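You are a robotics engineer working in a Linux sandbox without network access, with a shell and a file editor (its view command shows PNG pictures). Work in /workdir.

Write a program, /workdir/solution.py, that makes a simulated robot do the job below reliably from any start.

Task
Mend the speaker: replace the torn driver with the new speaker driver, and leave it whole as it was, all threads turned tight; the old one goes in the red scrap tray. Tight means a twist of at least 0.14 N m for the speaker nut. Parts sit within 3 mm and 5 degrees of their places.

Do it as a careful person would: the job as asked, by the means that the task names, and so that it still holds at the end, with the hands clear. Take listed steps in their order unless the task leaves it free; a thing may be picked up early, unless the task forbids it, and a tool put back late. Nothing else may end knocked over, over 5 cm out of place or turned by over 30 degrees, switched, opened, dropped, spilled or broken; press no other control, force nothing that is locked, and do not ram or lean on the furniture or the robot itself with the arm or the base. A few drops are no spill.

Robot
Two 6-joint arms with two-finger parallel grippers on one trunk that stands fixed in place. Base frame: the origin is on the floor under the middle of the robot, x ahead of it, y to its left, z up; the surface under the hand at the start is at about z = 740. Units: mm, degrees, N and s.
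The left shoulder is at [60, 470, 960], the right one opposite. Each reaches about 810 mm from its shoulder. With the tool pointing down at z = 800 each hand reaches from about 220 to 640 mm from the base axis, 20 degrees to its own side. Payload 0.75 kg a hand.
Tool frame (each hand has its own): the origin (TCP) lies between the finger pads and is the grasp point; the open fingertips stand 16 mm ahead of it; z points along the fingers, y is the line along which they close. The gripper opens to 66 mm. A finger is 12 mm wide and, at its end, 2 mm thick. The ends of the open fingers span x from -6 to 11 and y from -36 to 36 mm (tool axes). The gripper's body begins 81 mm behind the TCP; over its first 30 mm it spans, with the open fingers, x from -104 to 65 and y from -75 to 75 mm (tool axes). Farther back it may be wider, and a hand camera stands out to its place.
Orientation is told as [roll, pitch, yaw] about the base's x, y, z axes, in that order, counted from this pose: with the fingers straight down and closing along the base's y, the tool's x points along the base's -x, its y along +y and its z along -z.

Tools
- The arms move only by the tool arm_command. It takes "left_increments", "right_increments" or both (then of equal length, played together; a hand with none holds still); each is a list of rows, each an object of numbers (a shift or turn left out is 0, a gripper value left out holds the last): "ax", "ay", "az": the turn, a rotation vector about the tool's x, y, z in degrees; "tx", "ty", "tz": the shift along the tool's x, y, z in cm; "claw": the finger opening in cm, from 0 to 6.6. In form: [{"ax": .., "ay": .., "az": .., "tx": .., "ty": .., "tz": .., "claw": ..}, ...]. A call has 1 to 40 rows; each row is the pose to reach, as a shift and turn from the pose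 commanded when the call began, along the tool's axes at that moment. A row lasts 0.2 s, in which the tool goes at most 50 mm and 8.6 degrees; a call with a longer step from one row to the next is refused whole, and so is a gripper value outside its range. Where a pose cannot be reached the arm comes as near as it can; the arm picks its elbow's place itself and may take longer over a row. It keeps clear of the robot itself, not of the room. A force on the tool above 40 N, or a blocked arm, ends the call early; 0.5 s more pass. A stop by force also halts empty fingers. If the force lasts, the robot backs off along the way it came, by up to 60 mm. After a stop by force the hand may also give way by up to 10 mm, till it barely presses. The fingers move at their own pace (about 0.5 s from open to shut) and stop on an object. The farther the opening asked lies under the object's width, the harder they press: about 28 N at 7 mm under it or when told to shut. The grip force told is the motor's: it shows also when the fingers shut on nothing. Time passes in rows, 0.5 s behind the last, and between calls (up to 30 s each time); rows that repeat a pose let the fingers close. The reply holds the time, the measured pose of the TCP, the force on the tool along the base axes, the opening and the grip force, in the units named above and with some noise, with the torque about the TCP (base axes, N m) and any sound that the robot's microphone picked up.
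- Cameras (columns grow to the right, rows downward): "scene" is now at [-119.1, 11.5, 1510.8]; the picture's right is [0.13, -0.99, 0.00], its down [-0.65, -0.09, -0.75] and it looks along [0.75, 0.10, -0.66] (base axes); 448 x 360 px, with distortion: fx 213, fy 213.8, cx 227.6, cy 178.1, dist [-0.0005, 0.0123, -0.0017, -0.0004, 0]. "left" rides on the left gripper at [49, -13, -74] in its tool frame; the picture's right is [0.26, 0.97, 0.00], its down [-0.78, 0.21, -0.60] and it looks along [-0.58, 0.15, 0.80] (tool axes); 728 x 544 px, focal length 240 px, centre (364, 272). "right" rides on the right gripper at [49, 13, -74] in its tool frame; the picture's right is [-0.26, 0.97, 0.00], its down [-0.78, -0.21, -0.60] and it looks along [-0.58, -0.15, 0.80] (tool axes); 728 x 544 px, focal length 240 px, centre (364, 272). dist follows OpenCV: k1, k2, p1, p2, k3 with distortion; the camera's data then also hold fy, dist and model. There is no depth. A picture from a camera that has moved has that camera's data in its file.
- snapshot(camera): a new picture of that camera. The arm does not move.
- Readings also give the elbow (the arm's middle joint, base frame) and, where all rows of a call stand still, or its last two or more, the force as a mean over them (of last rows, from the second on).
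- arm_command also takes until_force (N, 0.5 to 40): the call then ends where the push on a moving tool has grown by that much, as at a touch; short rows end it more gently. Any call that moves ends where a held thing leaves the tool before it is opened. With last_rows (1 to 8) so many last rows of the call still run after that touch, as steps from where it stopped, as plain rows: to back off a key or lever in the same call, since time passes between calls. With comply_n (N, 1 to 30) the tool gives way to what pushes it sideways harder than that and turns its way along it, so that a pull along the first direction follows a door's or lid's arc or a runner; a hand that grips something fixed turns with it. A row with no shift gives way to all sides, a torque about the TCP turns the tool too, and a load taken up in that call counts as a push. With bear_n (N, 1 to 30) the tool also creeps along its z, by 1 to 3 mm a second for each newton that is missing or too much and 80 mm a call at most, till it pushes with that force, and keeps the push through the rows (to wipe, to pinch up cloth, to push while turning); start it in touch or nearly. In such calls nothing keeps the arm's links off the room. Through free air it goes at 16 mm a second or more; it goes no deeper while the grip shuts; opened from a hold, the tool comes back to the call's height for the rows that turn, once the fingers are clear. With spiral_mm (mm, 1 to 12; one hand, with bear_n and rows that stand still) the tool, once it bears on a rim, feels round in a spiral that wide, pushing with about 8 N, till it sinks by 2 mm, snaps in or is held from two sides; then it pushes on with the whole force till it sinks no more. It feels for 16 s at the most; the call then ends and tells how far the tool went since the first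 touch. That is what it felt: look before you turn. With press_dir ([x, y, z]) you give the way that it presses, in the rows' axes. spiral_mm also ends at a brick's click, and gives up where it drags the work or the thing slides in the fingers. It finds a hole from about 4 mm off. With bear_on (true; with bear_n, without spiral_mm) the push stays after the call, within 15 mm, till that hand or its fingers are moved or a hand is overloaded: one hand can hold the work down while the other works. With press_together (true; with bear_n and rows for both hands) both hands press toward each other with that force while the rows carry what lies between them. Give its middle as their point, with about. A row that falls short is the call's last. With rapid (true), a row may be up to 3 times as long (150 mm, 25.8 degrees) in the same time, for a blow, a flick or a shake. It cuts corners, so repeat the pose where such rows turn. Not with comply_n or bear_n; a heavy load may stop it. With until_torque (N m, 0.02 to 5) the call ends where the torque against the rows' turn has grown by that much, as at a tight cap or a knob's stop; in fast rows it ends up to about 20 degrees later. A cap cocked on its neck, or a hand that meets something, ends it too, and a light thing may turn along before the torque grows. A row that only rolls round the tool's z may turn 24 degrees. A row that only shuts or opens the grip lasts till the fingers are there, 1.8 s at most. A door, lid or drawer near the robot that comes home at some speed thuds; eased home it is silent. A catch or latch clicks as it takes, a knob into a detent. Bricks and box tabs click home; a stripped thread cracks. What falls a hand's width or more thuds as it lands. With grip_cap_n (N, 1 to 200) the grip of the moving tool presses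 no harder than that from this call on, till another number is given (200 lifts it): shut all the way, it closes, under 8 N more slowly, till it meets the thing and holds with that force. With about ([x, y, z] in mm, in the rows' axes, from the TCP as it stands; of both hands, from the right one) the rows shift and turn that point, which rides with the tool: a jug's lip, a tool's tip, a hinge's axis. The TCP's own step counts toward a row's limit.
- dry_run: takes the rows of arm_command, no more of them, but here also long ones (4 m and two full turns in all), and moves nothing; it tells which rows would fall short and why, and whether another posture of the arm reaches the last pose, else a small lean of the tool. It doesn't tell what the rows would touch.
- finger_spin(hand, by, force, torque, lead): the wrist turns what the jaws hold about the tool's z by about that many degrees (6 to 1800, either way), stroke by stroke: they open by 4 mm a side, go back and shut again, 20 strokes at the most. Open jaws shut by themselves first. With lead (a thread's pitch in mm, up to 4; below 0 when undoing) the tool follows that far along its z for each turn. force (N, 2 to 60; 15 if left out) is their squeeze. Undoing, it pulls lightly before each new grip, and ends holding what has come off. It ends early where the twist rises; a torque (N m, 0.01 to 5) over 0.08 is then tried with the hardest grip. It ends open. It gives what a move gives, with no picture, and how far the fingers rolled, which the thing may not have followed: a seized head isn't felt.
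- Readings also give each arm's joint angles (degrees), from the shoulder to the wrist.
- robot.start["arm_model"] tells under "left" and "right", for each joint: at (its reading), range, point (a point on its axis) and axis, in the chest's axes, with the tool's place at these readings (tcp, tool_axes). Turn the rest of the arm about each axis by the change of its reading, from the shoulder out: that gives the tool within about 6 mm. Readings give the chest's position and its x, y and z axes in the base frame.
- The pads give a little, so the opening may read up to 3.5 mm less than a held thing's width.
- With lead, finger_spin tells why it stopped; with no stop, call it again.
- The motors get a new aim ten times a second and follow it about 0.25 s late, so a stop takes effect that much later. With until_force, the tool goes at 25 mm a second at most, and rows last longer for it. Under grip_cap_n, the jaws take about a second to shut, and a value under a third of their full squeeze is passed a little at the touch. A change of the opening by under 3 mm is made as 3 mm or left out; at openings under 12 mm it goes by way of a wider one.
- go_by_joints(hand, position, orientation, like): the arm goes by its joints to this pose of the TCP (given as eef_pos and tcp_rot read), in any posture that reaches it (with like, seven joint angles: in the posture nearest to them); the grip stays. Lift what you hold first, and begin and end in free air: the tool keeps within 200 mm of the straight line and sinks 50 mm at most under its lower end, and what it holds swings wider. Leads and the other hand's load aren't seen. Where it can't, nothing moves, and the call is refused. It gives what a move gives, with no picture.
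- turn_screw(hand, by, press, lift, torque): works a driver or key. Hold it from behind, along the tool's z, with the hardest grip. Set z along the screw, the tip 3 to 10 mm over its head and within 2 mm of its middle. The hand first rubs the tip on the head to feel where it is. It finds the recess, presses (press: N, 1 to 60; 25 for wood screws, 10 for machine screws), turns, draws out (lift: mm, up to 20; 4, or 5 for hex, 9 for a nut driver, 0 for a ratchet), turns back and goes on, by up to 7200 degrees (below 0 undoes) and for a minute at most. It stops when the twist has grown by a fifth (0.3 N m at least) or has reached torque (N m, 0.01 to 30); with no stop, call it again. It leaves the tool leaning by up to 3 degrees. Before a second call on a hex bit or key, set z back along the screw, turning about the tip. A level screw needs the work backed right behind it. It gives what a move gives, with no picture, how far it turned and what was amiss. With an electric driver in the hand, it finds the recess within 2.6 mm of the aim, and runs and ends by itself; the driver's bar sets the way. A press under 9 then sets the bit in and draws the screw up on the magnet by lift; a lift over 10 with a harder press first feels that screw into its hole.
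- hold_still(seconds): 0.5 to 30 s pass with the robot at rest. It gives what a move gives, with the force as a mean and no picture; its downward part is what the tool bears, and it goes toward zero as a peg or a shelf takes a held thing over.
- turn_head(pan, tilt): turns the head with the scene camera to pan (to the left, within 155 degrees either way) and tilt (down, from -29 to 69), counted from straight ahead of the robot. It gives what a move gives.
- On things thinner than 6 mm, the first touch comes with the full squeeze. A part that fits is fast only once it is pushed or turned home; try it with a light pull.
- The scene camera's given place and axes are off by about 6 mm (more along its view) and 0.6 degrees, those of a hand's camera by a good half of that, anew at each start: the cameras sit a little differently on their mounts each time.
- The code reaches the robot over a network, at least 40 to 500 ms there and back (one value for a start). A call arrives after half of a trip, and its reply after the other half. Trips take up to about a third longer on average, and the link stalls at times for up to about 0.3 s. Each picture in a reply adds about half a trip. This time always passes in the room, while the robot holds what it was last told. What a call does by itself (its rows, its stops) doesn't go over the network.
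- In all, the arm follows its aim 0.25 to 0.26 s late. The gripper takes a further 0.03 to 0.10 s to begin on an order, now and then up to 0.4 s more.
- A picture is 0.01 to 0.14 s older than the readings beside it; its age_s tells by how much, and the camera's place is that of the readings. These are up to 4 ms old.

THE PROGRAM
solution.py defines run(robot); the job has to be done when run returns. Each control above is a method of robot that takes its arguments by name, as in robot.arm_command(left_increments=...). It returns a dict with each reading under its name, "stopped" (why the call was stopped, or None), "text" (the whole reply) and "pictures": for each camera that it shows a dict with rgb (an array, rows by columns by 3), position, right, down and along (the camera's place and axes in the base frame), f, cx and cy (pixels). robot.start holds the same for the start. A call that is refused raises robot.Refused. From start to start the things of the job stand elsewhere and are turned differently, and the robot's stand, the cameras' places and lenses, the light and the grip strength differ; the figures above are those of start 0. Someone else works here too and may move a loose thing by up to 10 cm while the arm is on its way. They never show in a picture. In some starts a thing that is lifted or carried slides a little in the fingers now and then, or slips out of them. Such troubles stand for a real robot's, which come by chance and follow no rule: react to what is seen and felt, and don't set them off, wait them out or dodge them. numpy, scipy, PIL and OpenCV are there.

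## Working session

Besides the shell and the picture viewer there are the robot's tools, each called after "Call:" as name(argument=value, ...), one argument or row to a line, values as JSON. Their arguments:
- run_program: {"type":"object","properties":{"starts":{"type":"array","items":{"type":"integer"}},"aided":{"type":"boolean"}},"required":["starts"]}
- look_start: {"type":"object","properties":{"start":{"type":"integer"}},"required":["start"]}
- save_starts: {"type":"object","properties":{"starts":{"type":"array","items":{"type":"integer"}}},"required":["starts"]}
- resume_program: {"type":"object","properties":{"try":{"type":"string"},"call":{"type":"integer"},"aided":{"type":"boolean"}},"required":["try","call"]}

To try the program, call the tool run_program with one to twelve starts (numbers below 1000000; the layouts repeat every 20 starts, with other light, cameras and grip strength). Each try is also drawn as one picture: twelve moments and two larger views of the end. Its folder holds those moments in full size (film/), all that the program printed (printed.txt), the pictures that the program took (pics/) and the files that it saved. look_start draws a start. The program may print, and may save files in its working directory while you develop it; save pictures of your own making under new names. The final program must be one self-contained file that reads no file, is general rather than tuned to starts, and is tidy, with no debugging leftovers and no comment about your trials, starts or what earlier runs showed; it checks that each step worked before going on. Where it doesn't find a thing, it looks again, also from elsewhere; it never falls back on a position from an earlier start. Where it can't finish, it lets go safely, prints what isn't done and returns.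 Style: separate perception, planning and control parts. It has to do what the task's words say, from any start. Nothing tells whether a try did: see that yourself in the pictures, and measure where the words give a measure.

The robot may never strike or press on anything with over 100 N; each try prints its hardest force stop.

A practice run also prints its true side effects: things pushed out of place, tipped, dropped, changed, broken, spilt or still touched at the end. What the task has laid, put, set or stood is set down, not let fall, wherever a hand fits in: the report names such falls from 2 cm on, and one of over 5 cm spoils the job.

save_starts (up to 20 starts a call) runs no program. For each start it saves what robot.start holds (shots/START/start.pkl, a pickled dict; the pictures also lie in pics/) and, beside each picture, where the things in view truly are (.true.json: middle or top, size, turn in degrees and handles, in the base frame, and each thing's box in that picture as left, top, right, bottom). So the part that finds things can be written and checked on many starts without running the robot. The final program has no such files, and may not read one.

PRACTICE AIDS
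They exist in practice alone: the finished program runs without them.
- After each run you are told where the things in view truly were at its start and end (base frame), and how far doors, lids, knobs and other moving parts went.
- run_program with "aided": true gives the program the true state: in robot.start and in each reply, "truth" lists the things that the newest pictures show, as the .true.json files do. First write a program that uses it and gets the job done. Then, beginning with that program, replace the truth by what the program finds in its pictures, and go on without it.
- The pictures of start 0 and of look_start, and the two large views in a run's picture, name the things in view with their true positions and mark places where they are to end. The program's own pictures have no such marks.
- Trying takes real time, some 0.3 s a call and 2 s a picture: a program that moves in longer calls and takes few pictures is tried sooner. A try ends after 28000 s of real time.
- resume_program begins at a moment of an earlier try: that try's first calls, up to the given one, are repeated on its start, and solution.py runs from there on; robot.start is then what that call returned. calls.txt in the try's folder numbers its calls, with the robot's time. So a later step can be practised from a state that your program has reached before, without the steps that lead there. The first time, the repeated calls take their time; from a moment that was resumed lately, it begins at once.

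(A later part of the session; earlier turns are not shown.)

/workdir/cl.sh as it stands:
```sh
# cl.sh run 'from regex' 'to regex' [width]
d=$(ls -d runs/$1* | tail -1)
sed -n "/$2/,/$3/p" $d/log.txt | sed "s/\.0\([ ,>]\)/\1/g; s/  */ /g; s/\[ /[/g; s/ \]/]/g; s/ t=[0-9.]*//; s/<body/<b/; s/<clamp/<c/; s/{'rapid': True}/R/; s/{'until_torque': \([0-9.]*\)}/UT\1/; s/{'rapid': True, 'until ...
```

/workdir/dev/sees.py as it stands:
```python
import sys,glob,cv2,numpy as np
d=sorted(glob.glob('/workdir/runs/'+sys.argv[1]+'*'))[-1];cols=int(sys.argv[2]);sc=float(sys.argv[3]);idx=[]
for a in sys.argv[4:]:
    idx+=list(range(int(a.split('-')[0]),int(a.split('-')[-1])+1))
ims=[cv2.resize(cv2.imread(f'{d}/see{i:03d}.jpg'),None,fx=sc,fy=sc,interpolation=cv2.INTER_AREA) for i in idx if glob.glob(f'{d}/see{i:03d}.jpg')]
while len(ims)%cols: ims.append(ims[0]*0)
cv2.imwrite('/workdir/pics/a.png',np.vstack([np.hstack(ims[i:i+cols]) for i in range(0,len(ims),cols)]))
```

```bash
cd /workdir && sh cl.sh 033_start70 'STEP 4' 'xxxx' 260 | grep -n "" | sed -n '/proud 4.3/,+34p' | cut -c1-260; echo; sh cl.sh 033_start29 'STEP 4' 'xxxx' 250 | grep -B9 -A3 "TROUBLE the fingers did not hold"
```

```text
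58: proud 4.36 twist -0.13
59: l #124 n=4 p=[366.1 29.7 848.8] q6=134 lag=[0.2 -0.9 -0.2 0.1 0. 0.1] F=[3.2 -2.6 -2.6] T=[-0.04 0. -0.05] w=44.4 g=0 <b 353 98 789 y-81 t0> <nut 341 167 826 y-80 t0> <nut 365 29 830 y63 t0>
60: l #125 n=28 p=[362. 27.2 840.6] q6=-134 lag=[-0.2 -0.3 0.1 0.3 -0.3 -0.4] F=[0.3 -0.3 -1.2] T=[-0.03 0.03 0.03] w=44.4 g=0 R <b 353 98 789 y-81 t0> <nut 341 167 826 y-80 t0> <nut 365 29 830 y63 t0>
61: XERR [1. 0.2 -1.8]
62: l #126 n=2 p=[362.3 27.6 840.7] q6=-134 lag=[-0.1 -0.3 0.2 0.2 -0.4 -0.3] F=[1.2 -2.5 -0.4] T=[0.04 -0.04 0.] w=20.4 g=29.3 <b 353 98 789 y-81 t0> <nut 342 167 826 y-80 t0> <nut 365 29 830 y63 t0>
63: l #127 n=16 p=[363.6 31. 841.3] q6=134 lag=[-0.4 -0.2 0.2 -0.2 -0.8 0.2] F=[1.1 -5.5 2.9] T=[0.06 0.19 -0.04] w=20.4 g=28.7 R <b 349 98 790 y-81 t0> <nut 338 167 826 y-81 t0> <nut 361 29 831 y-27 t0>
64: proud 4.95 twist -0.05
65: l #128 n=4 p=[363.2 33.1 848.1] q6=135 lag=[0.3 -1.2 0.1 0.1 -0.6 0.2] F=[0.6 -0.1 -2.1] T=[0.01 0.01 -0.07] w=44.4 g=0.1 <b 349 98 789 y-81 t0> <nut 338 167 826 y-81 t0> <nut 360 29 831 y-27 t0>
66: l #129 n=28 p=[360.1 29.5 844.2] q6=-134 lag=[-0.1 0.1 -0.2 0.2 -0.1 -0.2] F=[0. 0.2 -0.5] T=[0.09 -0.01 -0.04] w=44.4 g=0.1 R <b 349 98 789 y-81 t0> <nut 338 167 826 y-81 t0> <nut 360 29 831 y-27 t0>
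67: XERR [0.1 0.9 1.2]
68: l #130 n=2 p=[359.9 28.4 844.3] q6=-134 lag=[-0.2 0.1 -0.2 0.3 0.1 -0.2] F=[-0.4 0.1 0.2] T=[-0.03 -0.04 0.06] w=20.4 g=28.5 <b 349 99 789 y-81 t0> <nut 337 168 826 y-80 t0> <nut 360 30 831 y-28 t0>
69: l #131 n=10 p=[366. 27. 848.2] q6=-2 lag=[-0.2 0.7 -0.2 0.1 -0.5 0.3] F=[-3.2 5.3 1.7] T=[0.04 -0.01 -0.05] w=20.4 g=28.3 RUT0.12 <b 349 99 789 y-81 t0> <nut 337 168 826 y-80 t0> <nut 363 30 835 y105 t1>
70: proud 5 twist -0.05
71: l #132 n=2 p=[366.4 27.5 847.9] q6=-1 lag=[-0. -0.1 0.1 0.2 -0.1 -0.3] F=[0.8 -2.7 0.1] T=[-0.07 0.01 0.02] w=38.4 g=0 <b 349 99 789 y-81 t0> <nut 337 168 826 y-80 t0> <nut 410 -8 763 y-162 t112>
72: l #133 n=4 p=[364.6 30.2 870.2] q6=-1 lag=[-0. -0.6 -0.9 0.2 0.1 -0.2] F=[-0.4 0.5 -3.] T=[-0.05 -0.05 0.05] w=38.4 g=0.1 <b 349 99 789 y-81 t0> <nut 337 168 826 y-80 t0> <nut 513 43 756 y-78 t180>
73:TROUBLE the fingers did not hold the nut 
74: l #134 n=2 p=[365. 30.1 871.2] q6=-2 lag=[0. -0. 0.2 -0. -0.2 0.] F=[1.1 -2.8 0.3] T=[0. 0.03 0.] w=54.4 g=0.1 <b 349 99 789 y-81 t0> <nut 337 168 826 y-80 t0> <nut 513 43 756 y-78 t180>
75: l #135 n=3 p=[363.7 32.1 897.7] q6=-1 lag=[0. -0.8 -0.8 0.1 0.2 -0.4] F=[-0.4 0.3 -3.3] T=[-0.03 -0.04 0.04] w=54.4 g=0 <b 349 99 789 y-81 t0> <nut 337 168 826 y-80 t0> <nut 513 43 756 y-78 t180>
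76: l #136 n=28 p=[364.1 3.3 911.1] q6=150 lag=[0.2 0.7 -0.3 0.3 -0.1 0.] F=[-5.3 9.5 -2.] T=[0.04 0.03 -0.04] w=66 g=0.1 <b 349 99 789 y-81 t0> <nut 337 168 826 y-80 t0> <nut 513 43 756 y-78 t180>
77:SEE 19 l speaker n=174 share=0.96 step [-12.1 -3.4 -1. -0. 0. 7.4] surprise 5
78: l #138 n=4 p=[361.6 27.9 862.9] q6=155 lag=[-0.4 -1. 0.8 0.2 -0.3 0.4] F=[4.7 -7.7 -1.] T=[0.07 0.01 -0.09] w=38 g=0.2 <b 349 99 789 y-81 t0> <nut 337 168 826 y-80 t0> <nut 513 43 756 y-78 t180>
79:SEE 20 l speaker n=165 share=0.96 step [0.1 -0.4 -0. -0.1 -0. -0.1] surprise 0
80: l #140 n=19 p=[359.5 30.4 859.9] q6=155 lag=[-0.1 -0.1 -0.3 0.1 0.1 0.] F=[1.9 -3.7 0.5] T=[0.09 0.03 -0.03] w=38 g=0 <b 349 99 789 y-81 t0> <nut 337 168 826 y-80 t0> <nut 513 43 756 y-78 t180>
81: l #141 n=19 p=[361.3 29.5 864.3] q6=156 lag=[0. 0.2 0.1 0.1 0. -0.2] F=[2.9 -3.2 0.3] T=[0.03 0.07 0.02] w=38 g=0.1 <b 349 99 789 y-81 t0> <nut 337 168 826 y-80 t0> <nut 513 43 756 y-78 t180>
82: l #142 n=19 p=[359.9 31.3 861.1] q6=155 lag=[0. 0.2 -0.5 0.1 0.2 -0.1] F=[-0.5 -0.2 -0.3] T=[0.04 -0.06 0.01] w=38 g=0 <b 349 99 789 y-81 t0> <nut 337 168 826 y-80 t0> <nut 513 43 756 y-78 t180>
83: l #143 n=16 p=[360.3 30.9 843.8] q6=155 lag=[0.1 0. 0.1 -0.1 -0.5 0.1] F=[-2.3 5.7 -1.1] T=[-0.08 0.01 0.04] w=38 g=0 <b 349 99 789 y-81 t0> <nut 337 168 826 y-80 t0> <nut 513 43 756 y-78 t180>
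84: l #144 n=2 p=[360.7 30.5 844.9] q6=155 lag=[0.1 -0. 0.4 -0. -0.7 0.1] F=[-4.7 7.3 0.2] T=[-0.05 -0.06 -0.03] w=4 g=29.6 <b 349 99 789 y-81 t0> <nut 337 168 826 y-81 t0> <nut 513 43 756 y-78 t180>
85: l #145 n=2 p=[361. 30.6 844.9] q6=155 lag=[-0. -0.1 0.1 0.1 -0.1 -0.1] F=[-1. -0.5 -0.2] T=[-0.06 0.01 -0.04] w=37.8 g=0 <b 349 99 789 y-81 t0> <nut 337 168 826 y-81 t0> <nut 513 43 756 y-78 t180>
86: l #146 n=4 p=[359.8 31.5 865.6] q6=155 lag=[-0. -1.1 -0.2 0. -0. -0.1] F=[0.7 -0.1 -3.8] T=[-0.08 -0.01 0.03] w=37.8 g=0.1 <b 349 99 789 y-81 t0> <nut 337 168 826 y-81 t0> <nut 513 43 756 y-78 t180>
87:TROUBLE the fingers did not hold the nut 
88: l #147 n=2 p=[359.6 32.3 868.] q6=155 lag=[0. 0.2 0. 0. -0.4 0.] F=[-3.9 5. -0.7] T=[-0.04 -0.1 -0.01] w=54 g=0 <b 349 99 789 y-81 t0> <nut 337 168 826 y-81 t0> <nut 513 43 756 y-78 t180>
89: l #148 n=3 p=[359.2 33.5 894.9] q6=155 lag=[0.1 -1. -0.3 -0. -0. 0.] F=[-0.4 0.9 -3.9] T=[-0.03 -0.03 0.01] w=54 g=0.2 <b 349 99 789 y-81 t0> <nut 337 168 826 y-81 t0> <nut 513 43 756 y-78 t180>
90: l #149 n=3 p=[366.4 1.9 910.2] q6=157 lag=[0.4 -0.2 1.2 -0. -1.2 0.3] F=[-5.7 8.9 -2.3] T=[-0.03 0.03 -0.08] w=66 g=0 <b 349 99 789 y-81 t0> <nut 337 168 826 y-81 t0> <nut 513 43 756 y-78 t180>
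91:SEE 21 l speaker n=174 share=0.97 step [-0.4 -0.5 -0.4 0. -0. -0.3] surprise 0
92: l #151 n=4 p=[361.2 28.7 858.3] q6=155 lag=[-0.3 -1.3 0.6 0.3 0. -0.6] F=[5.7 -8.7 -0.7] T=[0.05 0. 0.06] w=37.8 g=0 <b 349 99 789 y-81 t0> <nut 337 168 826 y-81 t0> <nut 513 43 756 y-78 t180>

 l #112 n=28 p=[345.1 14.7 841.8] q6=-134 lag=[-0.2 0.2 -0.5 -0. -0.1 -0.3] F=[-1.7 1.2 0.2] T=[0.02 0.04 0.04] w=44.4 g=0 R <b 356 83 789 y-88 t0> <nut 354 153 826 y-88 t0> <nut 359 13 831 y-25 t0>
 XERR [2.6 0.8 -1.2]
 l #113 n=16 p=[347. 14.7 845.3] q6=-135 lag=[-0. 0.3 -0.2 -0.1 -0.4 -0.3] F=[-2.2 2.4 -1.4] T=[-0.07 -0.02 0.] w=44.4 g=0 R <b 356 83 789 y-88 t0> <nut 354 153 826 y-88 t0> <nut 359 13 831 y-25 t0>
 XERR [0.7 1.1 2.3]
 l #114 n=2 p=[347.2 14.8 845.8] q6=-135 lag=[-0.1 0.3 -0.2 0.2 -0.5 -0.3] F=[-3.2 3.1 0.3] T=[-0.02 -0.06 0.01] w=20.4 g=32.8 <b 356 84 789 y-88 t0> <nut 354 154 826 y-88 t0> <nut 359 14 831 y-24 t0>
 l #115 n=10 p=[352.4 13.9 849.] q6=-8 lag=[-0.1 0.7 -0.2 -0. -0.3 0.2] F=[-4.4 6.5 -0.4] T=[-0.09 0.03 -0.08] w=20.4 g=32.7 RUT0.12 <b 356 84 789 y-88 t0> <nut 354 154 826 y-88 t0> <nut 360 16 835 y103 t0>
 proud 5 twist -0.08
 l #116 n=2 p=[352.8 13.4 849.2] q6=-8 lag=[0. 0. -0. -0. 0.2 -0.1] F=[2.6 -3.8 0.4] T=[-0.02 -0.03 0.01] w=38.4 g=0.1 <b 356 84 789 y-88 t0> <nut 354 154 826 y-88 t0> <nut 358 14 831 y96 t0>
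 l #117 n=4 p=[351.9 15.5 870.8] q6=-8 lag=[0. -0.8 -0.5 0.1 -0. -0.1] F=[-0.2 -0.3 -2.8] T=[-0.06 0.03 -0.04] w=38.4 g=0.1 <b 356 84 789 y-88 t0> <nut 354 154 826 y-88 t0> <nut 358 14 831 y96 t0>
TROUBLE the fingers did not hold the nut 
 l #118 n=2 p=[351.9 15.4 870.9] q6=-8 lag=[-0. -0. 0. 0. -0. -0.] F=[3.4 -5.6 0.6] T=[0.08 0.04 -0.02] w=54.4 g=0.1 <b 356 84 789 y-88 t0> <nut 354 154 826 y-88 t0> <nut 358 14 831 y96 t0>
 l #119 n=3 p=[350.6 17.4 899.1] q6=-8 lag=[-0. -0.7 -0.6 0.1 -0.1 -0.] F=[0.1 -0.8 -2.7] T=[-0.06 0.02 -0.03] w=54.4 g=0 <b 356 84 789 y-88 t0> <nut 354 154 826 y-88 t0> <nut 358 14 831 y96 t0>
 l #120 n=29 p=[348.6 -11.2 911.8] q6=145 lag=[0.1 0.6 0.1 0.2 -0.2 0.2] F=[-2.9 5.9 0.4] T=[0.05 0.02 -0.1] w=66 g=0.1 <b 356 84 789 y-88 t0> <nut 354 154 826 y-88 t0> <nut 358 14 831 y96 t0>
--
 proud -0.28 twist 0.22
 l #498 n=6 p=[345.5 171.2 836.7] q6=81 lag=[0.1 0.3 0. -0. 0.5 -1.7] F=[-1.4 0.9 1.3] T=[0.01 -0.1 0.15] w=19.8 g=30.6 <b 340 94 790 y-95 t0> <c 340 94 816 y-95 t0> <nut 346 163 826 y136 t0>
 proud -0.29 twist 0.14
 l #499 n=6 p=[345.9 171.1 836.9] q6=77 lag=[0.1 0.4 -0. -0.1 0.5 -1.8] F=[-0.5 1.1 0.1] T=[-0.21 -0.05 0.2] w=20 g=30.5 <b 340 94 790 y-95 t0> <c 340 94 816 y-95 t0> <nut 346 164 826 y136 t0>
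 proud -0.3 twist 0.2
 l #500 n=6 p=[346.6 171.7 836.9] q6=74 lag=[0.1 0.4 0. -0. 0.3 -1.1] F=[-0.4 1.5 2.4] T=[-0.09 -0.13 0.05] w=18.6 g=26.4 <b 339 94 789 y-94 t0> <c 340 94 816 y-94 t0> <nut 344 164 826 y137 t0>
 proud -0.31 twist 0.04
 l #501 n=2 p=[346.4 172.5 837.1] q6=74 lag=[0.1 0. 0. -0.1 -0.3 -0.6] F=[-1.6 2.3 -0.3] T=[0.01 -0.06 -0.06] w=37.6 g=0 <b 339 94 789 y-94 t0> <c 340 94 816 y-94 t0> <nut 344 164 826 y137 t0>
 l #502 n=4 p=[345.8 173.7 859.8] q6=75 lag=[0.2 -1. -0.2 -0.1 -0.2 -0.7] F=[0.3 0.8 -3.5] T=[-0.03 -0.02 0.] w=37.6 g=0.1 <b 339 94 789 y-94 t0> <c 340 94 816 y-94 t0> <nut 344 164 826 y137 t0>
TROUBLE the fingers did not hold the nut 
 l #503 n=2 p=[345.3 172.9 860.4] q6=75 lag=[-0. 0.1 -0. -0.3 0.1 -0.3] F=[-2.1 0.7 -0.1] T=[0.02 -0.05 -0.05] w=53.6 g=0.2 <b 339 94 789 y-94 t0> <c 340 94 816 y-94 t0> <nut 344 164 826 y137 t0>
 l #504 n=3 p=[343.8 174.5 888.1] q6=76 lag=[-0. -0.7 -0.7 -0.2 0.4 -0.9] F=[0.6 0.2 -2.3] T=[-0.06 -0.03 -0.02] w=53.6 g=0 <b 339 94 789 y-94 t0> <c 340 94 816 y-94 t0> <nut 344 164 826 y137 t0>
 l #505 n=11 p=[342.2 144.8 903.9] q6=131 lag=[0.5 0.3 -0.2 -0.2 -0. -0.] F=[-2.9 3.7 -0.1] T=[-0.02 -0.06 -0.07] w=65.6 g=0.2 <b 339 94 789 y-94 t0> <c 340 94 816 y-94 t0> <nut 344 164 826 y137 t0>
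```

```bash
cd /workdir && sh cl.sh 033_start66 'STEP 10' 'xxxx' 260 | head -30;  sh cl.sh 033_start66 'STEP 6' 'STEP 7' 260 | tail -12; echo; sh cl.sh 033_start60 'STEP 14' 'xxxx' 260 | head -90
```

```text
==== STEP 10 fitting the clamp plate call 273 real 813 cpu 36
TROUBLE the clamp plate is out of reach 
 l #274 n=2 p=[348.9 67.2 849.6] q6=152 lag=[0.1 0.2 -0.2 0. 0. 0.1] F=[1.5 -1.1 0.1] T=[0.05 0.03 -0.02] w=66 g=0.1 <b 347 92 789 y-83 t0> <c 351 290 754 y-89 t0>
 l #275 n=3 p=[347.8 68.8 877.8] q6=152 lag=[0.1 -0.9 -0.3 -0.1 -0.2 0.2] F=[0. 1.1 -2.8] T=[-0.06 -0.06 -0.01] w=66 g=0 <b 347 92 789 y-83 t0> <c 351 290 754 y-89 t0>
 l #276 n=34 p=[343.4 115.3 915.] q6=-31 lag=[-0.3 -0.6 0.5 0. -0.3 -0.5] F=[3.8 -5.8 -0.8] T=[0.06 -0.03 0.04] w=66 g=0.1 <b 347 92 789 y-83 t0> <c 351 290 754 y-89 t0>
SEE 52 l speaker n=142 share=0.96 step [-1. 7.3 -0.3 1.1 0.5 -0.] surprise 13
 l #278 n=3 p=[347.1 90.5 862.2] q6=-28 lag=[0.3 1. -0.9 -0.1 0. -0.] F=[-3.7 5.3 -0.3] T=[0.03 0.08 -0.04] w=66 g=0.1 <b 347 92 789 y-83 t0> <c 351 290 754 y-89 t0>
SEE 53 l speaker n=147 share=0.99 step [-0.9 0.7 1.7 0.3 0.5 0.1] surprise 4
 l #280 n=19 p=[349. 87.1 864.4] q6=-29 lag=[0. 0. 0.2 -0.1 -0.1 -0.] F=[0.8 -0.2 -0.6] T=[-0.04 0. 0.03] w=66 g=0.1 <b 347 92 789 y-83 t0>
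 l #281 n=36 p=[349.6 86.9 800.6] q6=-29 lag=[-0. 0. 0.3 0.1 -0.1 -0.2] F=[0.1 0.7 -0.3] T=[-0.05 0. -0.01] w=66 g=0 <b 347 92 789 y-83 t0>
 l #282 n=2 p=[348.9 86.5 800.6] q6=-29 lag=[-0.1 -0. 0.1 -0.1 -0.1 0.1] F=[1. -1.3 -0.5] T=[0.13 0.02 0.03] w=55.8 g=31.1 <b 348 92 789 y-83 t0>
SEE 54 l speaker n=153 share=0.71 held [0.4 -0. -0.2 0. -0. 0.3]
 l #284 n=23 p=[350.6 84.8 817.9] q6=-29 lag=[0.1 -0.6 -0.6 -0. 0.4 -0.1] F=[2. -2.8 -6.1] T=[0.08 0.03 -0.01] w=55.8 g=30.7 <b 350 90 807 y-83 t1>
 l #285 n=6 p=[357.8 86.1 822.7] q6=-36 lag=[-0.2 0.4 0.2 -0.1 -0.2 -0.2] F=[0.4 -0.8 -2.4] T=[0. 0.02 0.05] w=55.8 g=31.1 <b 357 91 811 y-90 t1>
SEE 55 l speaker n=153 share=0.67 held [0.1 -0.1 -0.2 -0. 0.1 -0.]
 l #287 n=9 p=[356.9 87.6 801.8] q6=-36 lag=[0.3 0.4 -0.3 -0.2 0.1 0.1] F=[1. -0.8 -2.2] T=[0.01 0.07 -0.04] w=55.8 g=31.1 <b 357 93 791 y-89 t1>
 l #288 n=3 p=[356.5 87.3 801.] q6=-36 lag=[0.2 1.6 0.2 -0. 0.4 0.1] F=[2.3 -2.4 9.1] T=[0. 0.16 -0.13] w=55.8 g=31 <b 356 93 790 y-90 t0>
 l #289 n=2 p=[354.6 88.9 797.1] q6=-36 lag=[-0. -0.5 0.1 -0.2 -0.4 -0.] F=[0. -0.9 -2.3] T=[-0.07 -0.05 0.01] w=65.6 g=0.1 <b 357 93 789 y-90 t0>
 l #290 n=9 p=[353.7 91.6 862.8] q6=-36 lag=[0.1 -1.1 -0.3 -0.1 -0.3 0.] F=[-0.1 -0.3 -3.] T=[-0.04 0. -0.03] w=65.6 g=0 <b 357 93 789 y-90 t0>
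 l #291 n=3 p=[351.5 93.9 909.8] q6=-36 lag=[0.1 -0.6 -1. -0.2 0.4 0.1] F=[-0.4 0. -1.8] T=[-0.02 -0.07 0.02] w=65.6 g=0.1 <b 357 93 789 y-90 t0>
SEE 56 l speaker n=158 share=0.98 step [-0.1 0.8 2. 0.8 0.7 0.3] surprise 7
TROUBLE the clamp plate is out of reach 
 l #293 n=2 p=[360. 116.7 915.5] q6=-38 lag=[-0.2 -0.5 0.3 -0.1 0. -0.4] F=[5. -5.9 -0.6] T=[0.04 0.04 0.04] w=65.6 g=0 <b 357 93 789 y-90 t0> <c 351 290 754 y-89 t0>
SEE 57 l speaker n=142 share=0.98 step [-0.3 0.7 0.7 0.1 0.5 -0.] surprise 1
 l #295 n=3 p=[358.3 88.1 863.3] q6=-36 lag=[0.3 1. -0.5 0. -0.1 0.3] F=[-3.3 6.7 0.8] T=[0.11 0.04 -0.1] w=65.6 g=0 <b 357 93 789 y-90 t0> <c 351 290 754 y-89 t0>
SEE 58 l speaker n=146 share=0.99 step [-1. 0.3 0.5 0.2 0.6 0.] surprise 2
 l #297 n=19 p=[360.5 87.3 863.5] q6=-36 lag=[0. -0. 0.1 0.1 -0. -0.1] F=[-0.7 0.7 -1.7] T=[-0.03 -0.04 0.05] w=65.6 g=0.1 <b 357 93 789 y-90 t0>
 l #298 n=35 p=[361.5 85.1 800.6] q6=-36 lag=[-0. 0. 0.3 -0.1 0.2 -0.] F=[3.2 -4.3 -1.1] T=[0.11 0.03 0.03] w=65.6 g=0 <b 357 93 789 y-90 t0>
 l #299 n=19 p=[360.2 87.4 799.] q6=-36 lag=[0.1 -0.1 0.2 -0.1 -0.2 0.2] F=[1.3 -2.3 -0.5] T=[-0.03 0. -0.01] w=65.6 g=0 <b 357 93 789 y-90 t0>
 l #300 n=2 p=[359.3 86.8 798.8] q6=-36 lag=[-0.1 -0.1 0.1 -0.1 -0. -0.] F=[2.8 -4.1 1.9] T=[0.32 0.19 0.] w=55.8 g=31 <b 358 92 789 y-89 t0>
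 l #212 n=19 p=[346.4 92.4 844.4] q6=150 lag=[-0. -0. -0.1 0.1 0.1 -0.] F=[2. -2.3 -0.5] T=[0.03 0.03 -0.01] w=62.1 g=0 <b 347 92 789 y-83 t0> <c 348 92 815 y-83 t0>
 l #213 n=23 p=[346. 92.5 828.1] q6=150 lag=[-0.1 -0.1 0.1 0.1 -0.2 0.1] F=[1.7 -1.7 -1.1] T=[0.01 0.06 -0.03] w=62.1 g=0.1 <b 347 92 789 y-83 t0> <c 348 92 815 y-83 t0>
 l #214 n=2 p=[346.3 92.1 828.2] q6=151 lag=[-0. -0. 0. 0.1 0.1 -0.3] F=[1.6 -1.1 -1.1] T=[0.11 0.07 0.02] w=45.1 g=30.6 <b 347 92 789 y-83 t0> <c 347 92 816 y-83 t0>
SEE 33 l clamp plate n=169 share=0.91 held [-0.4 0. -0.1 0.1 -0.1 -0.]
 l #216 n=27 p=[345.2 93.3 853.5] q6=151 lag=[0. -0. -0.3 -0.1 -0.1 -0.2] F=[-2.1 0.6 -0.7] T=[0.01 0.06 0.03] w=45.1 g=30.6 <b 347 92 789 y-83 t0> <c 346 93 841 y-83 t0>
 l #217 n=17 p=[349.9 289.4 782.6] q6=122 lag=[-0.2 0.9 0.3 -1.3 -0.2 0.7] F=[1.4 -1.6 0.9] T=[0.01 0.06 -0.04] w=45.1 g=31.2 <b 347 92 789 y-83 t0> <c 350 289 770 y-89 t1>
SEE 34 l clamp plate n=169 share=0.92 held [0.1 -0. -0.1 0.1 0. -0.]
 l #219 n=7 p=[351.4 290.3 766.6] q6=122 lag=[-0.3 1.3 0.2 -0.7 -0.1 0.8] F=[-1.6 -0.8 12.5] T=[-0.24 0.38 -0.01] w=45.1 g=31.1 <b 347 92 789 y-83 t0> <c 351 290 755 y-89 t0>
 l #220 n=3 p=[351.4 290.3 766.5] q6=122 lag=[-0.3 1.5 0.3 -0.7 -0.1 0.8] F=[-1.1 -1.4 17.3] T=[-0.14 0.56 -0.01] w=45.1 g=30.6 <b 347 92 789 y-83 t0> <c 351 290 755 y-89 t0>
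 l #221 n=2 p=[352.3 289.3 766.6] q6=122 lag=[0.1 -0. 0. -0.5 0.3 0.5] F=[3.5 -1.7 -2.6] T=[-0.02 -0.04 0.01] w=62.1 g=0 <b 347 92 789 y-83 t0> <c 351 290 754 y-89 t0>
 l #222 n=3 p=[353.1 288.8 790.4] q6=122 lag=[0.1 -0.3 -0.4 -0.2 0.4 0.5] F=[1.7 0.7 -2.6] T=[-0.03 -0.06 0.05] w=62.1 g=0.1 <b 347 92 789 y-83 t0> <c 351 290 754 y-89 t0>
==== STEP 7 finding the torn driver call 222 real 690 cpu 28

==== STEP 14 pressing the grille on call 455 real 1669 cpu 55
 l #456 n=24 p=[524.9 117.6 862.4] q6=129 lag=[0. 1.3 -2.1 -0.5 1. -0.1] F=[-9. 6.2 -0.8] T=[-0.06 -0.03 -0.07] w=66 g=0.1 <b 343 102 789 y-92 t0> <grille 530 141 771 y-89 t0>
SEE 73 l grille n=92 share=0.93 step [-1.8 0.8 1.8 -0.3 0. 0.8] surprise 2
 l #458 n=3 p=[531.8 142.7 820.4] q6=127 lag=[-0. -0.4 0.2 -0.7 0.2 -0.8] F=[10. -7.1 -1.1] T=[0.02 0.08 0.07] w=66 g=0 <b 343 102 789 y-92 t0> <grille 530 141 771 y-89 t0>
SEE 74 l grille n=64 share=1.00 step [-0.4 -0.1 0.7 0.1 -0.1 -0.1] surprise 2
 l #460 n=19 p=[531.3 143. 819.5] q6=127 lag=[0.2 0.4 -0.3 -0.2 0.6 -0.3] F=[6.8 -4.4 0.] T=[0.01 0.08 0.] w=66 g=0.2 <b 343 102 789 y-92 t0> <grille 530 141 771 y-89 t0>
 l #461 n=19 p=[529.5 142.2 820.1] q6=127 lag=[-0. 0.3 0.1 -0.1 -0.2 -0.1] F=[5.1 -3.9 0.2] T=[0.09 0.04 0.02] w=66 g=0 <b 343 102 789 y-92 t0> <grille 530 141 771 y-89 t0>
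 l #462 n=19 p=[530. 142.7 818.6] q6=127 lag=[0.1 0.1 0.1 -0.1 -0. -0.1] F=[-1. -0.1 -1.2] T=[0.03 -0.1 0.03] w=66 g=0.1 <b 343 102 789 y-92 t0> <grille 530 141 771 y-89 t0>
 l #463 n=30 p=[529.7 143.2 777.7] q6=127 lag=[0. 0.3 -0.2 0.1 0.1 -0.1] F=[3.3 -2.7 -0.4] T=[0.03 0.08 0.01] w=66 g=0.1 <b 343 102 789 y-92 t0> <grille 530 141 771 y-89 t0>
 l #464 n=2 p=[529.7 143. 777.7] q6=127 lag=[-0. 0. 0. 0. -0. 0.1] F=[3.5 -3. 1.] T=[0.26 0.07 -0.01] w=55.2 g=32.9 <b 343 102 789 y-92 t0> <grille 531 141 771 y-89 t0>
SEE 75 l grille n=64 share=0.91 held [1.3 0.1 -0.8 -0.3 0.2 -0.1]
 l #466 n=23 p=[528.1 143.1 791.7] q6=126 lag=[-0.1 -0.2 0. -0.1 -0.5 0.1] F=[2.8 -1.9 -1.5] T=[0. 0.09 0.02] w=55.2 g=32.9 <b 343 102 789 y-92 t0> <grille 530 140 785 y-89 t0>
 l #467 n=10 p=[441.1 104. 866.7] q6=134 lag=[-0. 1.3 -0.6 0.2 0.3 0.4] F=[-0.3 0.5 1.3] T=[-0.01 0.07 -0.03] w=55.2 g=33 <b 343 102 789 y-92 t0> <grille 443 101 860 y-91 t1>
SEE 76 l grille n=64 share=0.89 held [0.1 -0.1 -0.1 0.2 0. 0.]
SEE 77 l speaker n=99 share=0.79 step [2.5 -0.6 -1.8 0. 0.1 -1.8] surprise 1
 l #469 n=2 p=[416.4 100.8 864.] q6=134 lag=[0. -0.8 -0. 0.3 -0.1 0.3] F=[5.7 -6.2 -2.2] T=[0.1 0.06 -0.04] w=55.2 g=32.7 <b 343 102 789 y-92 t0> <grille 418 98 857 y-93 t0>
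 l #470 n=19 p=[418.1 102.8 862.8] q6=134 lag=[-0. -0.1 -0.4 0.3 0.3 0.1] F=[3.5 -3.5 -0.9] T=[0.01 0.12 0.] w=55.2 g=33 <b 343 102 789 y-92 t0> <grille 420 100 855 y-93 t0>
SEE 78 l grille n=64 share=0.88 held [0.1 0. 0.1 -0.1 -0. 0.]
SEE 79 l speaker n=56 share=0.70 step [0.1 0.8 -0.3 0.3 -0.3 -0.2] surprise 2
 l #472 n=7 p=[341.7 105. 865.3] q6=141 lag=[0.1 1.1 -0.4 0.4 0.5 0.2] F=[0.7 -0.3 2.6] T=[0.03 0.07 -0.07] w=55.2 g=32.6 <b 343 102 789 y-92 t0> <grille 343 102 858 y-93 t1>
 l #473 n=19 p=[342.2 106.2 862.6] q6=140 lag=[-0.1 0.1 -0.4 0.5 0.3 -0.1] F=[2.1 -3.7 -0.2] T=[0.01 -0.05 0.02] w=55.2 g=32.9 <b 343 102 789 y-92 t0> <grille 344 104 855 y-93 t1>
 l #474 n=21 p=[339.3 108.3 851.6] q6=141 lag=[-0.1 0.1 -0.1 0. -0.2 -0.2] F=[-0.5 1.6 -1.] T=[0.06 0.02 0.01] w=55.2 g=32.5 <b 343 102 789 y-92 t0> <grille 340 106 844 y-93 t1>
STAGE 33 (0, 0) [-2.8 2.6 28.8 0.8 0.6 0.1] [-0.5 1.6 -1.] true [3.9 3.1 27.] yaw -93 tilt 1 body [343, 102, 789.0] -92 0
 l #475 n=20 p=[339.2 109. 840.] q6=141 lag=[-0. -0.2 -0.2 -0. 0.1 -0.2] F=[0.6 -0.5 -3.2] T=[-0.08 -0.13 0.] w=55.2 g=33.2 <b 343 102 789 y-92 t0> <grille 340 107 833 y-93 t1>
STAGE 24 (0, 0) [-2.9 3.3 17.2 0.9 0.7 0.2] [0.6 -0.5 -3.2] true [4.9 3.2 16.] yaw -93 tilt 1 body [343, 102, 789.0] -92 0
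 l #476 n=20 p=[339.5 109.5 831.2] q6=140 lag=[0.1 -0.2 -0.1 -0.1 -0.1 -0.] F=[1.1 -0.6 -1.] T=[-0.07 -0.05 0.03] w=55.2 g=33.3 <b 343 102 789 y-92 t0> <grille 341 107 824 y-93 t1>
STAGE 15 (0, 0) [-2.6 3.7 8.4 0.9 0.8 0.1] [1.1 -0.6 -1.] true [4.9 2.2 7.] yaw -93 tilt 1 body [343, 102, 789.0] -92 0
 l #477 n=13 p=[341.3 107.2 826.7] q6=141 lag=[-0. 1.2 0. 0.1 -0.4 -0.2] F=[-1.2 1.7 8.2] T=[-0.04 0.22 0.04] w=55.2 g=33.1 <b 343 102 789 y-92 t0> <grille 343 105 820 y-93 t2>
 l #478 n=2 p=[341.3 107.2 826.7] q6=141 lag=[0. 1.4 0.2 0. -0.5 -0.1] F=[-1.3 2.6 8.9] T=[-0.12 0.13 -0.02] w=55.2 g=32.8 <b 343 102 789 y-92 t0> <grille 343 105 820 y-93 t2>
 l #479 n=2 p=[341.3 107.2 826.5] q6=141 lag=[-0. 1.7 0.3 0.1 -0.3 -0.2] F=[-2. 3.4 11.5] T=[-0.26 0.22 -0.01] w=55.2 g=32.6 <b 343 102 789 y-92 t0> <grille 343 105 819 y-93 t2>
 l #480 n=2 p=[341.4 107.2 826.5] q6=141 lag=[0. 1.9 0.5 0.1 -0.4 -0.2] F=[-1.3 1.8 14.7] T=[0.06 0.4 0.] w=55.2 g=33 <b 343 102 789 y-92 t0> <grille 343 105 819 y-93 t2>
 l #481 n=2 p=[341.4 107.2 826.4] q6=141 lag=[0. 2.2 0.7 0. -0.4 -0.1] F=[-0.1 0.4 17.8] T=[0.01 0.3 -0.03] w=55.2 g=32.6 <b 343 102 789 y-92 t0> <grille 343 105 819 y-93 t2>
 l #482 n=2 p=[341.5 107.2 826.4] q6=141 lag=[0.1 2.4 0.9 0. -0.4 -0.1] F=[-0.3 0.7 20.8] T=[0.02 0.37 -0.1] w=55.2 g=33.5 <b 343 102 789 y-92 t0> <grille 343 105 819 y-93 t2>
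 l #483 n=2 p=[341.5 107.2 826.4] q6=141 lag=[0.1 2.7 1.1 0. -0.5 -0.1] F=[-0.3 0.7 22.5] T=[-0.09 0.5 -0.02] w=55.2 g=33 <b 343 102 789 y-92 t0> <grille 343 105 819 y-93 t2>
 l #484 n=2 p=[341.5 107.2 826.4] q6=141 lag=[0.1 2.9 1.2 0. -0.5 -0.1] F=[-2.6 3.6 21.4] T=[-0.35 -0.08 -0.01] w=55.2 g=33 <b 343 102 789 y-92 t0> <grille 343 105 819 y-93 t2>
 l #485 n=2 p=[341.6 107.2 826.3] q6=140 lag=[0.1 3.2 1.4 0. -0.4 -0.1] F=[0.6 -0.2 27.5] T=[0.08 0.22 -0.01] w=55.2 g=33 <b 343 102 789 y-92 t0> <grille 343 105 819 y-93 t2>
 l #486 n=2 p=[341.6 107.2 826.3] q6=140 lag=[0.1 3.4 1.6 0. -0.4 -0.1] F=[-0.4 0.9 29.5] T=[-0.03 0.37 -0.02] w=55.2 g=33.1 <b 343 102 789 y-92 t0> <grille 343 105 819 y-93 t2>
 l #487 n=2 p=[341.6 107.2 826.2] q6=141 lag=[0.1 3.8 1.6 0. -0.2 -0.1] F=[-1.1 1.1 31.9] T=[-0.05 0.01 -0.01] w=55.2 g=33.2 <b 343 102 789 y-92 t0> <grille 343 105 819 y-93 t2>
 l #488 n=2 p=[341.6 107.2 826.2] q6=141 lag=[0.1 4. 1.7 0. -0.2 -0.1] F=[-1.4 1.7 33.8] T=[-0.24 0.05 0.03] w=55.2 g=32.7 <b 343 102 789 y-92 t0> <grille 343 105 819 y-93 t2>
 l #489 n=2 p=[341.5 107.2 825.9] q6=141 lag=[0. 4.3 1.9 0. -0.2 -0.1] F=[-0.9 0.1 36.] T=[-0.14 -0.1 -0.07] w=55.2 g=33.2 <b 343 102 789 y-92 t0> <grille 343 105 819 y-93 t2>
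 l #490 n=3 p=[341.4 107.1 826.6] q6=141 lag=[0. 0.6 -0.2 0. -0.5 -0.1] F=[-2.3 3.6 2.2] T=[0.19 0. 0.07] w=55.2 g=33.5 <b 343 102 789 y-92 t0> <grille 343 105 820 y-93 t2>
 l #491 n=2 p=[340.7 107.9 826.8] q6=141 lag=[-0. -0. 0.1 0. -0.4 -0.] F=[-0.9 1.2 0.] T=[-0.08 -0.03 0.05] w=66 g=0 <b 343 102 789 y-92 t0> <grille 343 105 820 y-93 t1>
 l #492 n=6 p=[339.8 110. 871.4] q6=140 lag=[0.1 -0.8 -0.4 0. -0.1 -0.3] F=[-0.4 -0.5 -2.5] T=[-0.08 -0.03 0.05] w=66 g=0.1 <b 343 102 789 y-92 t0> <grille 343 105 820 y-93 t1>
 l #493 n=2 p=[342.6 104. 852.1] q6=140 lag=[0.3 0.6 0.6 0.2 -0.5 -0.5] F=[0.6 -1. 1.7] T=[0.07 -0.04 0.04] w=66 g=0.1 <b 343 102 789 y-92 t0> <grille 343 105 820 y-93 t1>
SEE 80 l speaker n=66 share=1.00 step [0.4 0.2 4.3 -1.5 -0. 0.1] surprise 22
SEE 81 l grille n=66 share=1.00 part [-0.4 -0. 2.2 0.2 1.3 0.]
 l #495 n=35 p=[342.6 132.9 913.6] q6=-42 lag=[-0.2 -0.7 0.2 0.2 -0.2 -0.5] F=[2.8 -4.5 -0.8] T=[0.03 0. 0.07] w=66 g=0.1 <b 343 102 789 y-92 t0> <grille 343 105 820 y-93 t1>
SEE 82 l speaker n=92 share=1.00 step [-3. 1.1 2.6 -0.4 0.2 0.] surprise 6
 l #497 n=3 p=[339. 104.2 861.9] q6=-39 lag=[0.2 0.7 -0.4 0.5 -0.4 0.2] F=[-2.3 4.4 0.7] T=[0.07 0.03 -0.1] w=66 g=0.1 <b 343 102 789 y-92 t0> <grille 343 105 820 y-93 t1>
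SEE 83 l speaker n=66 share=1.00 step [0.2 -0.3 2.2 -0.9 0. -0.] surprise 6
 l #499 n=19 p=[340.7 104.9 863.6] q6=-40 lag=[0.1 0.1 -0. 0. -0.2 0.1] F=[0.6 0. -0.9] T=[0. 0.01 0.06] w=66 g=0.1 <b 343 102 789 y-92 t0> <grille 343 105 820 y-93 t1>
 l #500 n=19 p=[339.2 104.2 861.8] q6=-39 lag=[-0.1 -0.1 -0.1 0. -0. -0.1] F=[-1.3 2.3 0.3] T=[-0.05 -0.02 0.06] w=66 g=0 <b 343 102 789 y-92 t0> <grille 343 105 820 y-93 t1>
 l #501 n=2 p=[339.3 104.1 861.9] q6=-39 lag=[-0. -0.1 -0. 0. -0.1 -0.] F=[-1.5 1. -0.1] T=[-0.05 -0.06 0.05] w=20.1 g=0 <b 343 102 789 y-92 t0> <grille 343 105 820 y-93 t1>
 l #502 n=22 p=[340.4 105.6 853.] q6=-40 lag=[0.1 0.7 0.1 0.1 0.1 0.] F=[-0.3 -0.8 6.2] T=[0. 0.11 -0.03] w=20.1 g=0 <b 343 102 789 y-92 t0> <grille 343 105 820 y-92 t2>
 l #503 n=2 p=[340.4 105.6 853.] q6=-40 lag=[0.1 0.8 0.2 0.1 0.1 0.] F=[-0.5 2.1 6.7] T=[0. 0.02 0.01] w=20.1 g=0 <b 343 102 789 y-92 t0> <grille 343 105 820 y-92 t2>
 l #504 n=2 p=[340.4 105.7 852.9] q6=-40 lag=[0.1 1.1 0.4 0.1 0.1 0.] F=[-0.9 1.2 7.8] T=[-0.01 0.05 -0.03] w=20.1 g=0.1 <b 343 102 789 y-92 t0> <grille 343 105 819 y-92 t2>
 l #505 n=2 p=[340.4 105.7 852.9] q6=-39 lag=[0.1 1.3 0.6 0.2 -0. -0.] F=[-1.1 2.4 9.3] T=[-0.04 -0.07 -0.03] w=20.1 g=0.1 <b 343 102 789 y-92 t0> <grille 343 105 819 y-92 t2>
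 l #506 n=2 p=[340.4 105.7 852.8] q6=-40 lag=[0.1 1.6 0.7 0.1 0.1 0.] F=[1.6 -1.5 14.4] T=[0.09 0.1 -0.03] w=20.1 g=0.1 <b 343 102 789 y-92 t0> <grille 343 105 819 y-92 t2>
 l #507 n=2 p=[340.4 105.7 852.8] q6=-40 lag=[0.1 1.9 0.9 0.1 0.1 0.] F=[1.4 -1.2 14.9] T=[0.04 0.08 -0.02] w=20.1 g=0.1 <b 343 102 789 y-92 t0> <grille 343 105 819 y-92 t2>
 l #508 n=2 p=[340.4 105.7 852.7] q6=-40 lag=[0.1 2.1 1. 0.1 0.1 0.] F=[0.1 0.9 17.] T=[-0.04 0.11 0.01] w=20.1 g=0.1 <b 343 102 789 y-92 t0> <grille 343 105 819 y-92 t2>
 l #509 n=2 p=[340.4 105.7 852.7] q6=-40 lag=[0.1 2.4 1.2 0.1 0.1 0.] F=[0.8 0.5 18.6] T=[-0.04 0.01 -0.04] w=20.1 g=0 <b 343 102 789 y-92 t0> <grille 343 105 819 y-92 t2>
 l #510 n=2 p=[340.5 105.7 852.7] q6=-40 lag=[0.1 2.7 1.4 0.1 0.1 0.] F=[1.6 -0.4 22.3] T=[-0.11 0.01 0.01] w=20.1 g=0 <b 343 102 789 y-92 t0> <grille 343 105 819 y-92 t2>
 l #511 n=2 p=[340.5 105.7 852.6] q6=-39 lag=[0.1 2.9 1.5 0.2 0.2 -0.] F=[2. -1.1 27.6] T=[0.03 0.17 0.01] w=20.1 g=0.1 <b 343 102 789 y-92 t0> <grille 343 105 819 y-92 t2>
 l #512 n=2 p=[340.5 105.7 852.6] q6=-39 lag=[0.1 3.2 1.7 0.2 0.2 -0.] F=[1.4 -0.6 29.3] T=[0.03 0.07 0.01] w=20.1 g=0 <b 343 102 789 y-92 t0> <grille 343 105 819 y-92 t2>
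 l #513 n=2 p=[340.5 105.7 852.5] q6=-39 lag=[0.1 3.5 1.8 0.2 0.2 -0.] F=[1.9 -1.7 31.] T=[0.02 0.14 0.04] w=20.1 g=0.1 <b 343 102 789 y-92 t0> <grille 343 105 819 y-92 t2>
 l #514 n=2 p=[340.6 105.7 852.5] q6=-40 lag=[0.1 3.7 2. 0.2 0.2 -0.] F=[2.2 -2.4 35.] T=[0.02 0.18 -0.01] w=20.1 g=0.1 <b 343 102 789 y-92 t0> <grille 343 105 819 y-92 t2>
 l #515 n=3 p=[340.4 105.5 853.3] q6=-40 lag=[0.1 0.1 -0.2 0.1 -0. 0.] F=[-1.7 2.3 2.9] T=[-0.02 -0.03 -0.02] w=20.1 g=0.1 <b 343 102 789 y-92 t0> <grille 343 104 820 y-92 t1>
 l #516 n=2 p=[338.8 105.1 876.2] q6=-39 lag=[0.3 -0.7 -0.9 0.2 0.6 -0.1] F=[1.1 -0.5 -2.4] T=[-0.05 0.02 -0.07] w=20.1 g=0 <b 343 102 789 y-92 t0> <grille 343 104 820 y-92 t1>
TROUBLE the grille did not snap in 
 l #517 n=34 p=[341.6 110.6 848.8] q6=140 lag=[-0.1 0.4 0. 0.1 0.3 0.] F=[0. -0.1 1.2] T=[-0.08 0. -0.05] w=65.7 g=0 <b 343 102 789 y-92 t0> <grille 343 107 819 y-92 t2>
SEE 84 l speaker n=64 share=1.00 step [2.9 -1.6 0.5 -1.1 -0.1 0.4] surprise 20
SEE 85 l grille n=66 share=1.00 part [0.7 -0. -0.8 0.4 1. 0.1]
 l #519 n=35 p=[343.3 136.6 913.5] q6=-42 lag=[-0.1 -0.6 0.2 -0.1 -0. -0.4] F=[2.6 -3.2 -2.] T=[-0.03 0. 0.1] w=65.7 g=0 <b 343 102 789 y-92 t0> <grille 343 107 819 y-92 t2>
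SEE 86 l speaker n=92 share=1.00 step [-3.1 2.5 -0.8 -0.1 0.3 0.1] surprise 5
 l #521 n=3 p=[340.4 107.1 861.3] q6=-40 lag=[0.4 0.6 -0.3 0.2 -0.2 0.6] F=[-3.3 4.7 0.2] T=[0.06 0.02 -0.12] w=65.7 g=0 <b 343 102 789 y-92 t0> <grille 343 107 819 y-92 t2>
SEE 87 l speaker n=66 share=1.00 step [0.5 -0.9 0.5 -0.9 0.1 -0.] surprise 5
 l #523 n=19 p=[341.1 106.3 862.3] q6=-39 lag=[-0. -0.1 0. 0.1 0.2 -0.2] F=[1.8 -3.7 0.6] T=[0.06 -0.02 0.02] w=65.7 g=0 <b 343 102 789 y-92 t0> <grille 343 107 819 y-92 t2>
 l #524 n=2 p=[341.1 106.3 862.1] q6=-39 lag=[0. 0. -0.1 -0.1 0.2 0.] F=[2. -2.6 -0.6] T=[0.03 -0.02 0.01] w=19.8 g=0.1 <b 343 102 789 y-92 t0> <grille 343 107 819 y-92 t2>
 l #525 n=22 p=[340.9 108.4 852.8] q6=-40 lag=[0.2 0.6 0.2 0. 0. 0.1] F=[0.7 -0.6 2.6] T=[-0.02 -0.07 0.02] w=19.8 g=0.1 <b 343 102 789 y-92 t0> <grille 343 107 819 y-92 t2>
 l #526 n=2 p=[340.9 108.3 852.8] q6=-40 lag=[0.2 0.8 0.3 0. 0. 0.1] F=[1.7 -2.1 4.8] T=[0.1 0.02 -0.04] w=19.8 g=0.1 <b 343 102 789 y-92 t0> <grille 343 107 819 y-92 t2>
 l #527 n=2 p=[340.9 108.4 852.7] q6=-40 lag=[0.2 1. 0.4 0. 0.1 0.1] F=[0. -1.3 6.5] T=[-0.02 0.01 -0.04] w=19.8 g=0 <b 343 102 789 y-92 t0> <grille 343 107 819 y-92 t2>
 l #528 n=2 p=[340.9 108.4 852.6] q6=-40 lag=[0.1 1.3 0.5 0.1 0.2 -0.] F=[-1.2 1.1 9.7] T=[-0.1 0.03 -0.02] w=19.8 g=0.1 <b 343 102 789 y-92 t0> <grille 343 107 819 y-92 t2>
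 l #529 n=2 p=[340.9 108.4 852.6] q6=-40 lag=[0.1 1.6 0.7 0.1 0.2 -0.] F=[0.4 -1.1 12.] T=[-0.09 -0.02 -0.04] w=19.8 g=0.1 <b 343 102 789 y-92 t0> <grille 343 107 819 y-92 t2>
 l #530 n=2 p=[340.9 108.4 852.6] q6=-40 lag=[0.1 1.9 0.9 0.1 0.2 -0.] F=[2.2 -1.6 15.3] T=[0.04 0.13 -0.05] w=19.8 g=0.1 <b 343 102 789 y-92 t0> <grille 343 107 819 y-92 t2>
 l #531 n=2 p=[340.9 108.4 852.5] q6=-40 lag=[0.2 2.2 1. 0. 0.3 0.1] F=[2.8 -1.7 17.7] T=[0.01 0.13 -0.03] w=19.8 g=0 <b 343 102 789 y-92 t0> <grille 343 107 819 y-92 t2>
 l #532 n=2 p=[340.9 108.4 852.5] q6=-40 lag=[0.2 2.4 1.1 0. 0.3 0.1] F=[0.4 -1.2 19.6] T=[0.02 0.06 0.] w=19.8 g=0 <b 343 102 789 y-92 t0> <grille 343 107 819 y-92 t2>
 l #533 n=2 p=[340.9 108.4 852.5] q6=-40 lag=[0.1 2.6 1.4 0.1 0.2 -0.] F=[1.5 0.4 20.4] T=[-0.11 0.1 -0.03] w=19.8 g=0 <b 343 102 789 y-92 t0> <grille 343 107 819 y-92 t2>
 l #534 n=2 p=[340.9 108.4 852.4] q6=-40 lag=[0.1 2.9 1.5 0.1 0.2 -0.] F=[0.9 -0.2 22.6] T=[-0.11 -0.06 -0.05] w=19.8 g=0 <b 343 102 789 y-92 t0> <grille 343 107 819 y-92 t2>
 l #535 n=2 p=[341. 108.4 852.4] q6=-40 lag=[0.2 3.2 1.6 0. 0.3 0.1] F=[2.7 -1.7 26.4] T=[0.08 0.13 0.02] w=19.8 g=0.1 <b 343 102 789 y-92 t0> <grille 343 107 819 y-92 t2>
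 l #536 n=2 p=[341. 108.4 852.4] q6=-40 lag=[0.2 3.4 1.8 0. 0.3 0.1] F=[1.5 -0.6 28.1] T=[0.01 0.08 -0.02] w=19.8 g=0.1 <b 343 102 789 y-92 t0> <grille 343 107 819 y-92 t2>
```

```bash
cd /workdir && for d in runs/03[0-3]*; do echo $d $(grep "^STAGE 33" $d/log.txt | sed 's/.*) \[/[/; s/\] \[.*true/] true/; s/yaw.*//' | head -2) '|' $(grep "^STAGE 15" $d/log.txt | sed 's/.*true//; s/yaw.*//' | head -1) $(grep -A40 "^STAGE 15" $d/log.txt | grep -m1 -B30 snap | grep -o "F=\[[^]]*\]\|<grille[^>]*>" | tr '\n' ' ' | awk '{print}' | sed 's/F=\[ *[-0-9.]* *[-0-9.]* *\([-0-9.]*\) *\]/F\1/g; s/<grille [0-9.]* [0-9.]* \([0-9.]*\) [^>]*>/z\1/g' | cut -c1-110); done; python3 dev/sees.py 033_start60 2 1 76-81
```

```text
runs/030_start24 [-1.5 2.1 28.8 0.6 0.5 -0. ] true [ 3. -0.1 27. ] | [3. 1.9 9. ] F8.3 z817.0
runs/030_start29 |
runs/031_start20 |
runs/031_start27 [-1.1 3.7 26. 0.9 0.6 -0. ] true [ 3.7 1.7 24. ] | [3.5 2.7 7. ] F4.5 z818.0 F9.3 z818.0 F10.7 z818.0 F12.8 z818.0 F14.8 z818.0 F16. z818.0 F18.1 z818.0 F19.9 z818.0 F23.1 z81
runs/031_start37 [-1.8 3.8 26.1 1.1 0.8 0.1] true [ 4.8 3.3 26. ] | [4.8 3.3 7. ] F2.2 z818.0 F8.1 z818.0 F9.9 z818.0 F13.4 z818.0 F16. z818.0 F14.9 z818.0 F17.7 z817.0
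runs/031_start39 [-2.4 1.9 26.9 0.9 0.5 -0.2] true [ 2.3 1.6 25. ] | [2.1 0.6 8. ] F6. z817.0
runs/032_start41 [-2.5 1.5 26.7 0.9 0.5 -0.2] true [ 1.1 3. 25. ] | [2.1 1.9 7. ] F6.8 z818.0 F8.6 z818.0 F12. z818.0 F13.5 z818.0 F15.6 z818.0 F18.8 z818.0 F18.8 z818.0 F21.8 z817.0
runs/032_start42 [-2.1 3.8 26.4 1.2 0.7 0.1] true [ 4.1 2.9 24. ] | [ 4. -0.1 8. ] F9.3 z818.0 F9.3 z818.0 F12.3 z818.0 F14.7 z818.0 F16.3 z818.0 F18.6 z818.0 F20. z817.0
runs/032_start47 [-2.4 2.6 28.1 0.8 0.5 0. ] true [ 1.3 1.8 24. ] | [2.3 1.7 6. ] F8.1 z817.0
runs/032_start48 |
runs/033_start29 [-1.7 3.4 25.8 1.2 1. 0.1] true [ 1.6 2.3 24. ] | [2.6 2.5 7. ] F8.3 z818.0 F7.7 z818.0 F13.5 z818.0 F13.3 z818.0 F14.9 z818.0 F16.6 z818.0 F18.9 z818.0 F19.5 z817.0
runs/033_start48 [-1.6 1.9 26.6 0.8 0.7 -0.1] true [ 3. 1.9 26. ] | [ 3. 0.9 10. ] F6.3 z818.0 F9.3 z818.0 F10.5 z818.0 F11.6 z818.0 F13.8 z818.0 F16. z818.0 F17.5 z818.0 F20.7 z818.0 F22.1 z81
runs/033_start60 [-2.8 2.6 28.8 0.8 0.6 0.1] true [ 3.9 3.1 27. ] | [4.9 2.2 7. ]
runs/033_start63 |
runs/033_start66 |
runs/033_start69 [-2.4 2.7 26.1 0.9 0.5 -0.1] true [ 3.3 1.4 24. ] | [4.3 1.3 7. ] F5.7 z818.0 F7.3 z818.0 F9.9 z818.0 F12.5 z818.0 F16.4 z818.0 F16. z817.0
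runs/033_start70 |
runs/033_start71 [-0.5 2.3 27.2 0.8 0.7 -0. ] true [ 1. -1. 27.] | [1. 1. 9.] F3.3 z817.0
runs/033_start74 [-3.1 2.5 27.1 0.7 0.6 -0. ] true [ 2.9 5.6 26. ] | [3.5 3.5 8. ] F9.2 z821.0 F13.6 z821.0 F14.8 z821.0 F17.1 z821.0 F18.2 z821.0 F19.8 z821.0 F22.9 z821.0 F24.9 z821.0 F28.4 z
runs/033_start75 [-2. 2.1 26.7 0.8 0.4 -0.2] true [ 0.9 1.1 25. ] | [2. 0.1 7. ] F11.3 z818.0 F10.3 z818.0 F10.7 z818.0 F15.9 z817.0
runs/033_start76 [-2. 3.3 26.6 1.1 0.7 -0.1] true [ 1.9 3.1 26. ] | [1.9 3.1 7. ] F6.5 z818.0 F8.1 z818.0 F10.8 z818.0 F11.5 z818.0 F14. z818.0 F16.9 z818.0 F20. z818.0 F20.4 z817.0
runs/033_start78 [-1.2 3.2 26.5 0.8 0.4 -0. ] true [ 2.1 0.6 25. ] | [1.3 1.8 7. ] F6.6 z818.0 F8.9 z818.0 F13.5 z818.0 F15.6 z818.0 F17. z818.0 F19.9 z818.0 F19.6 z817.0
```

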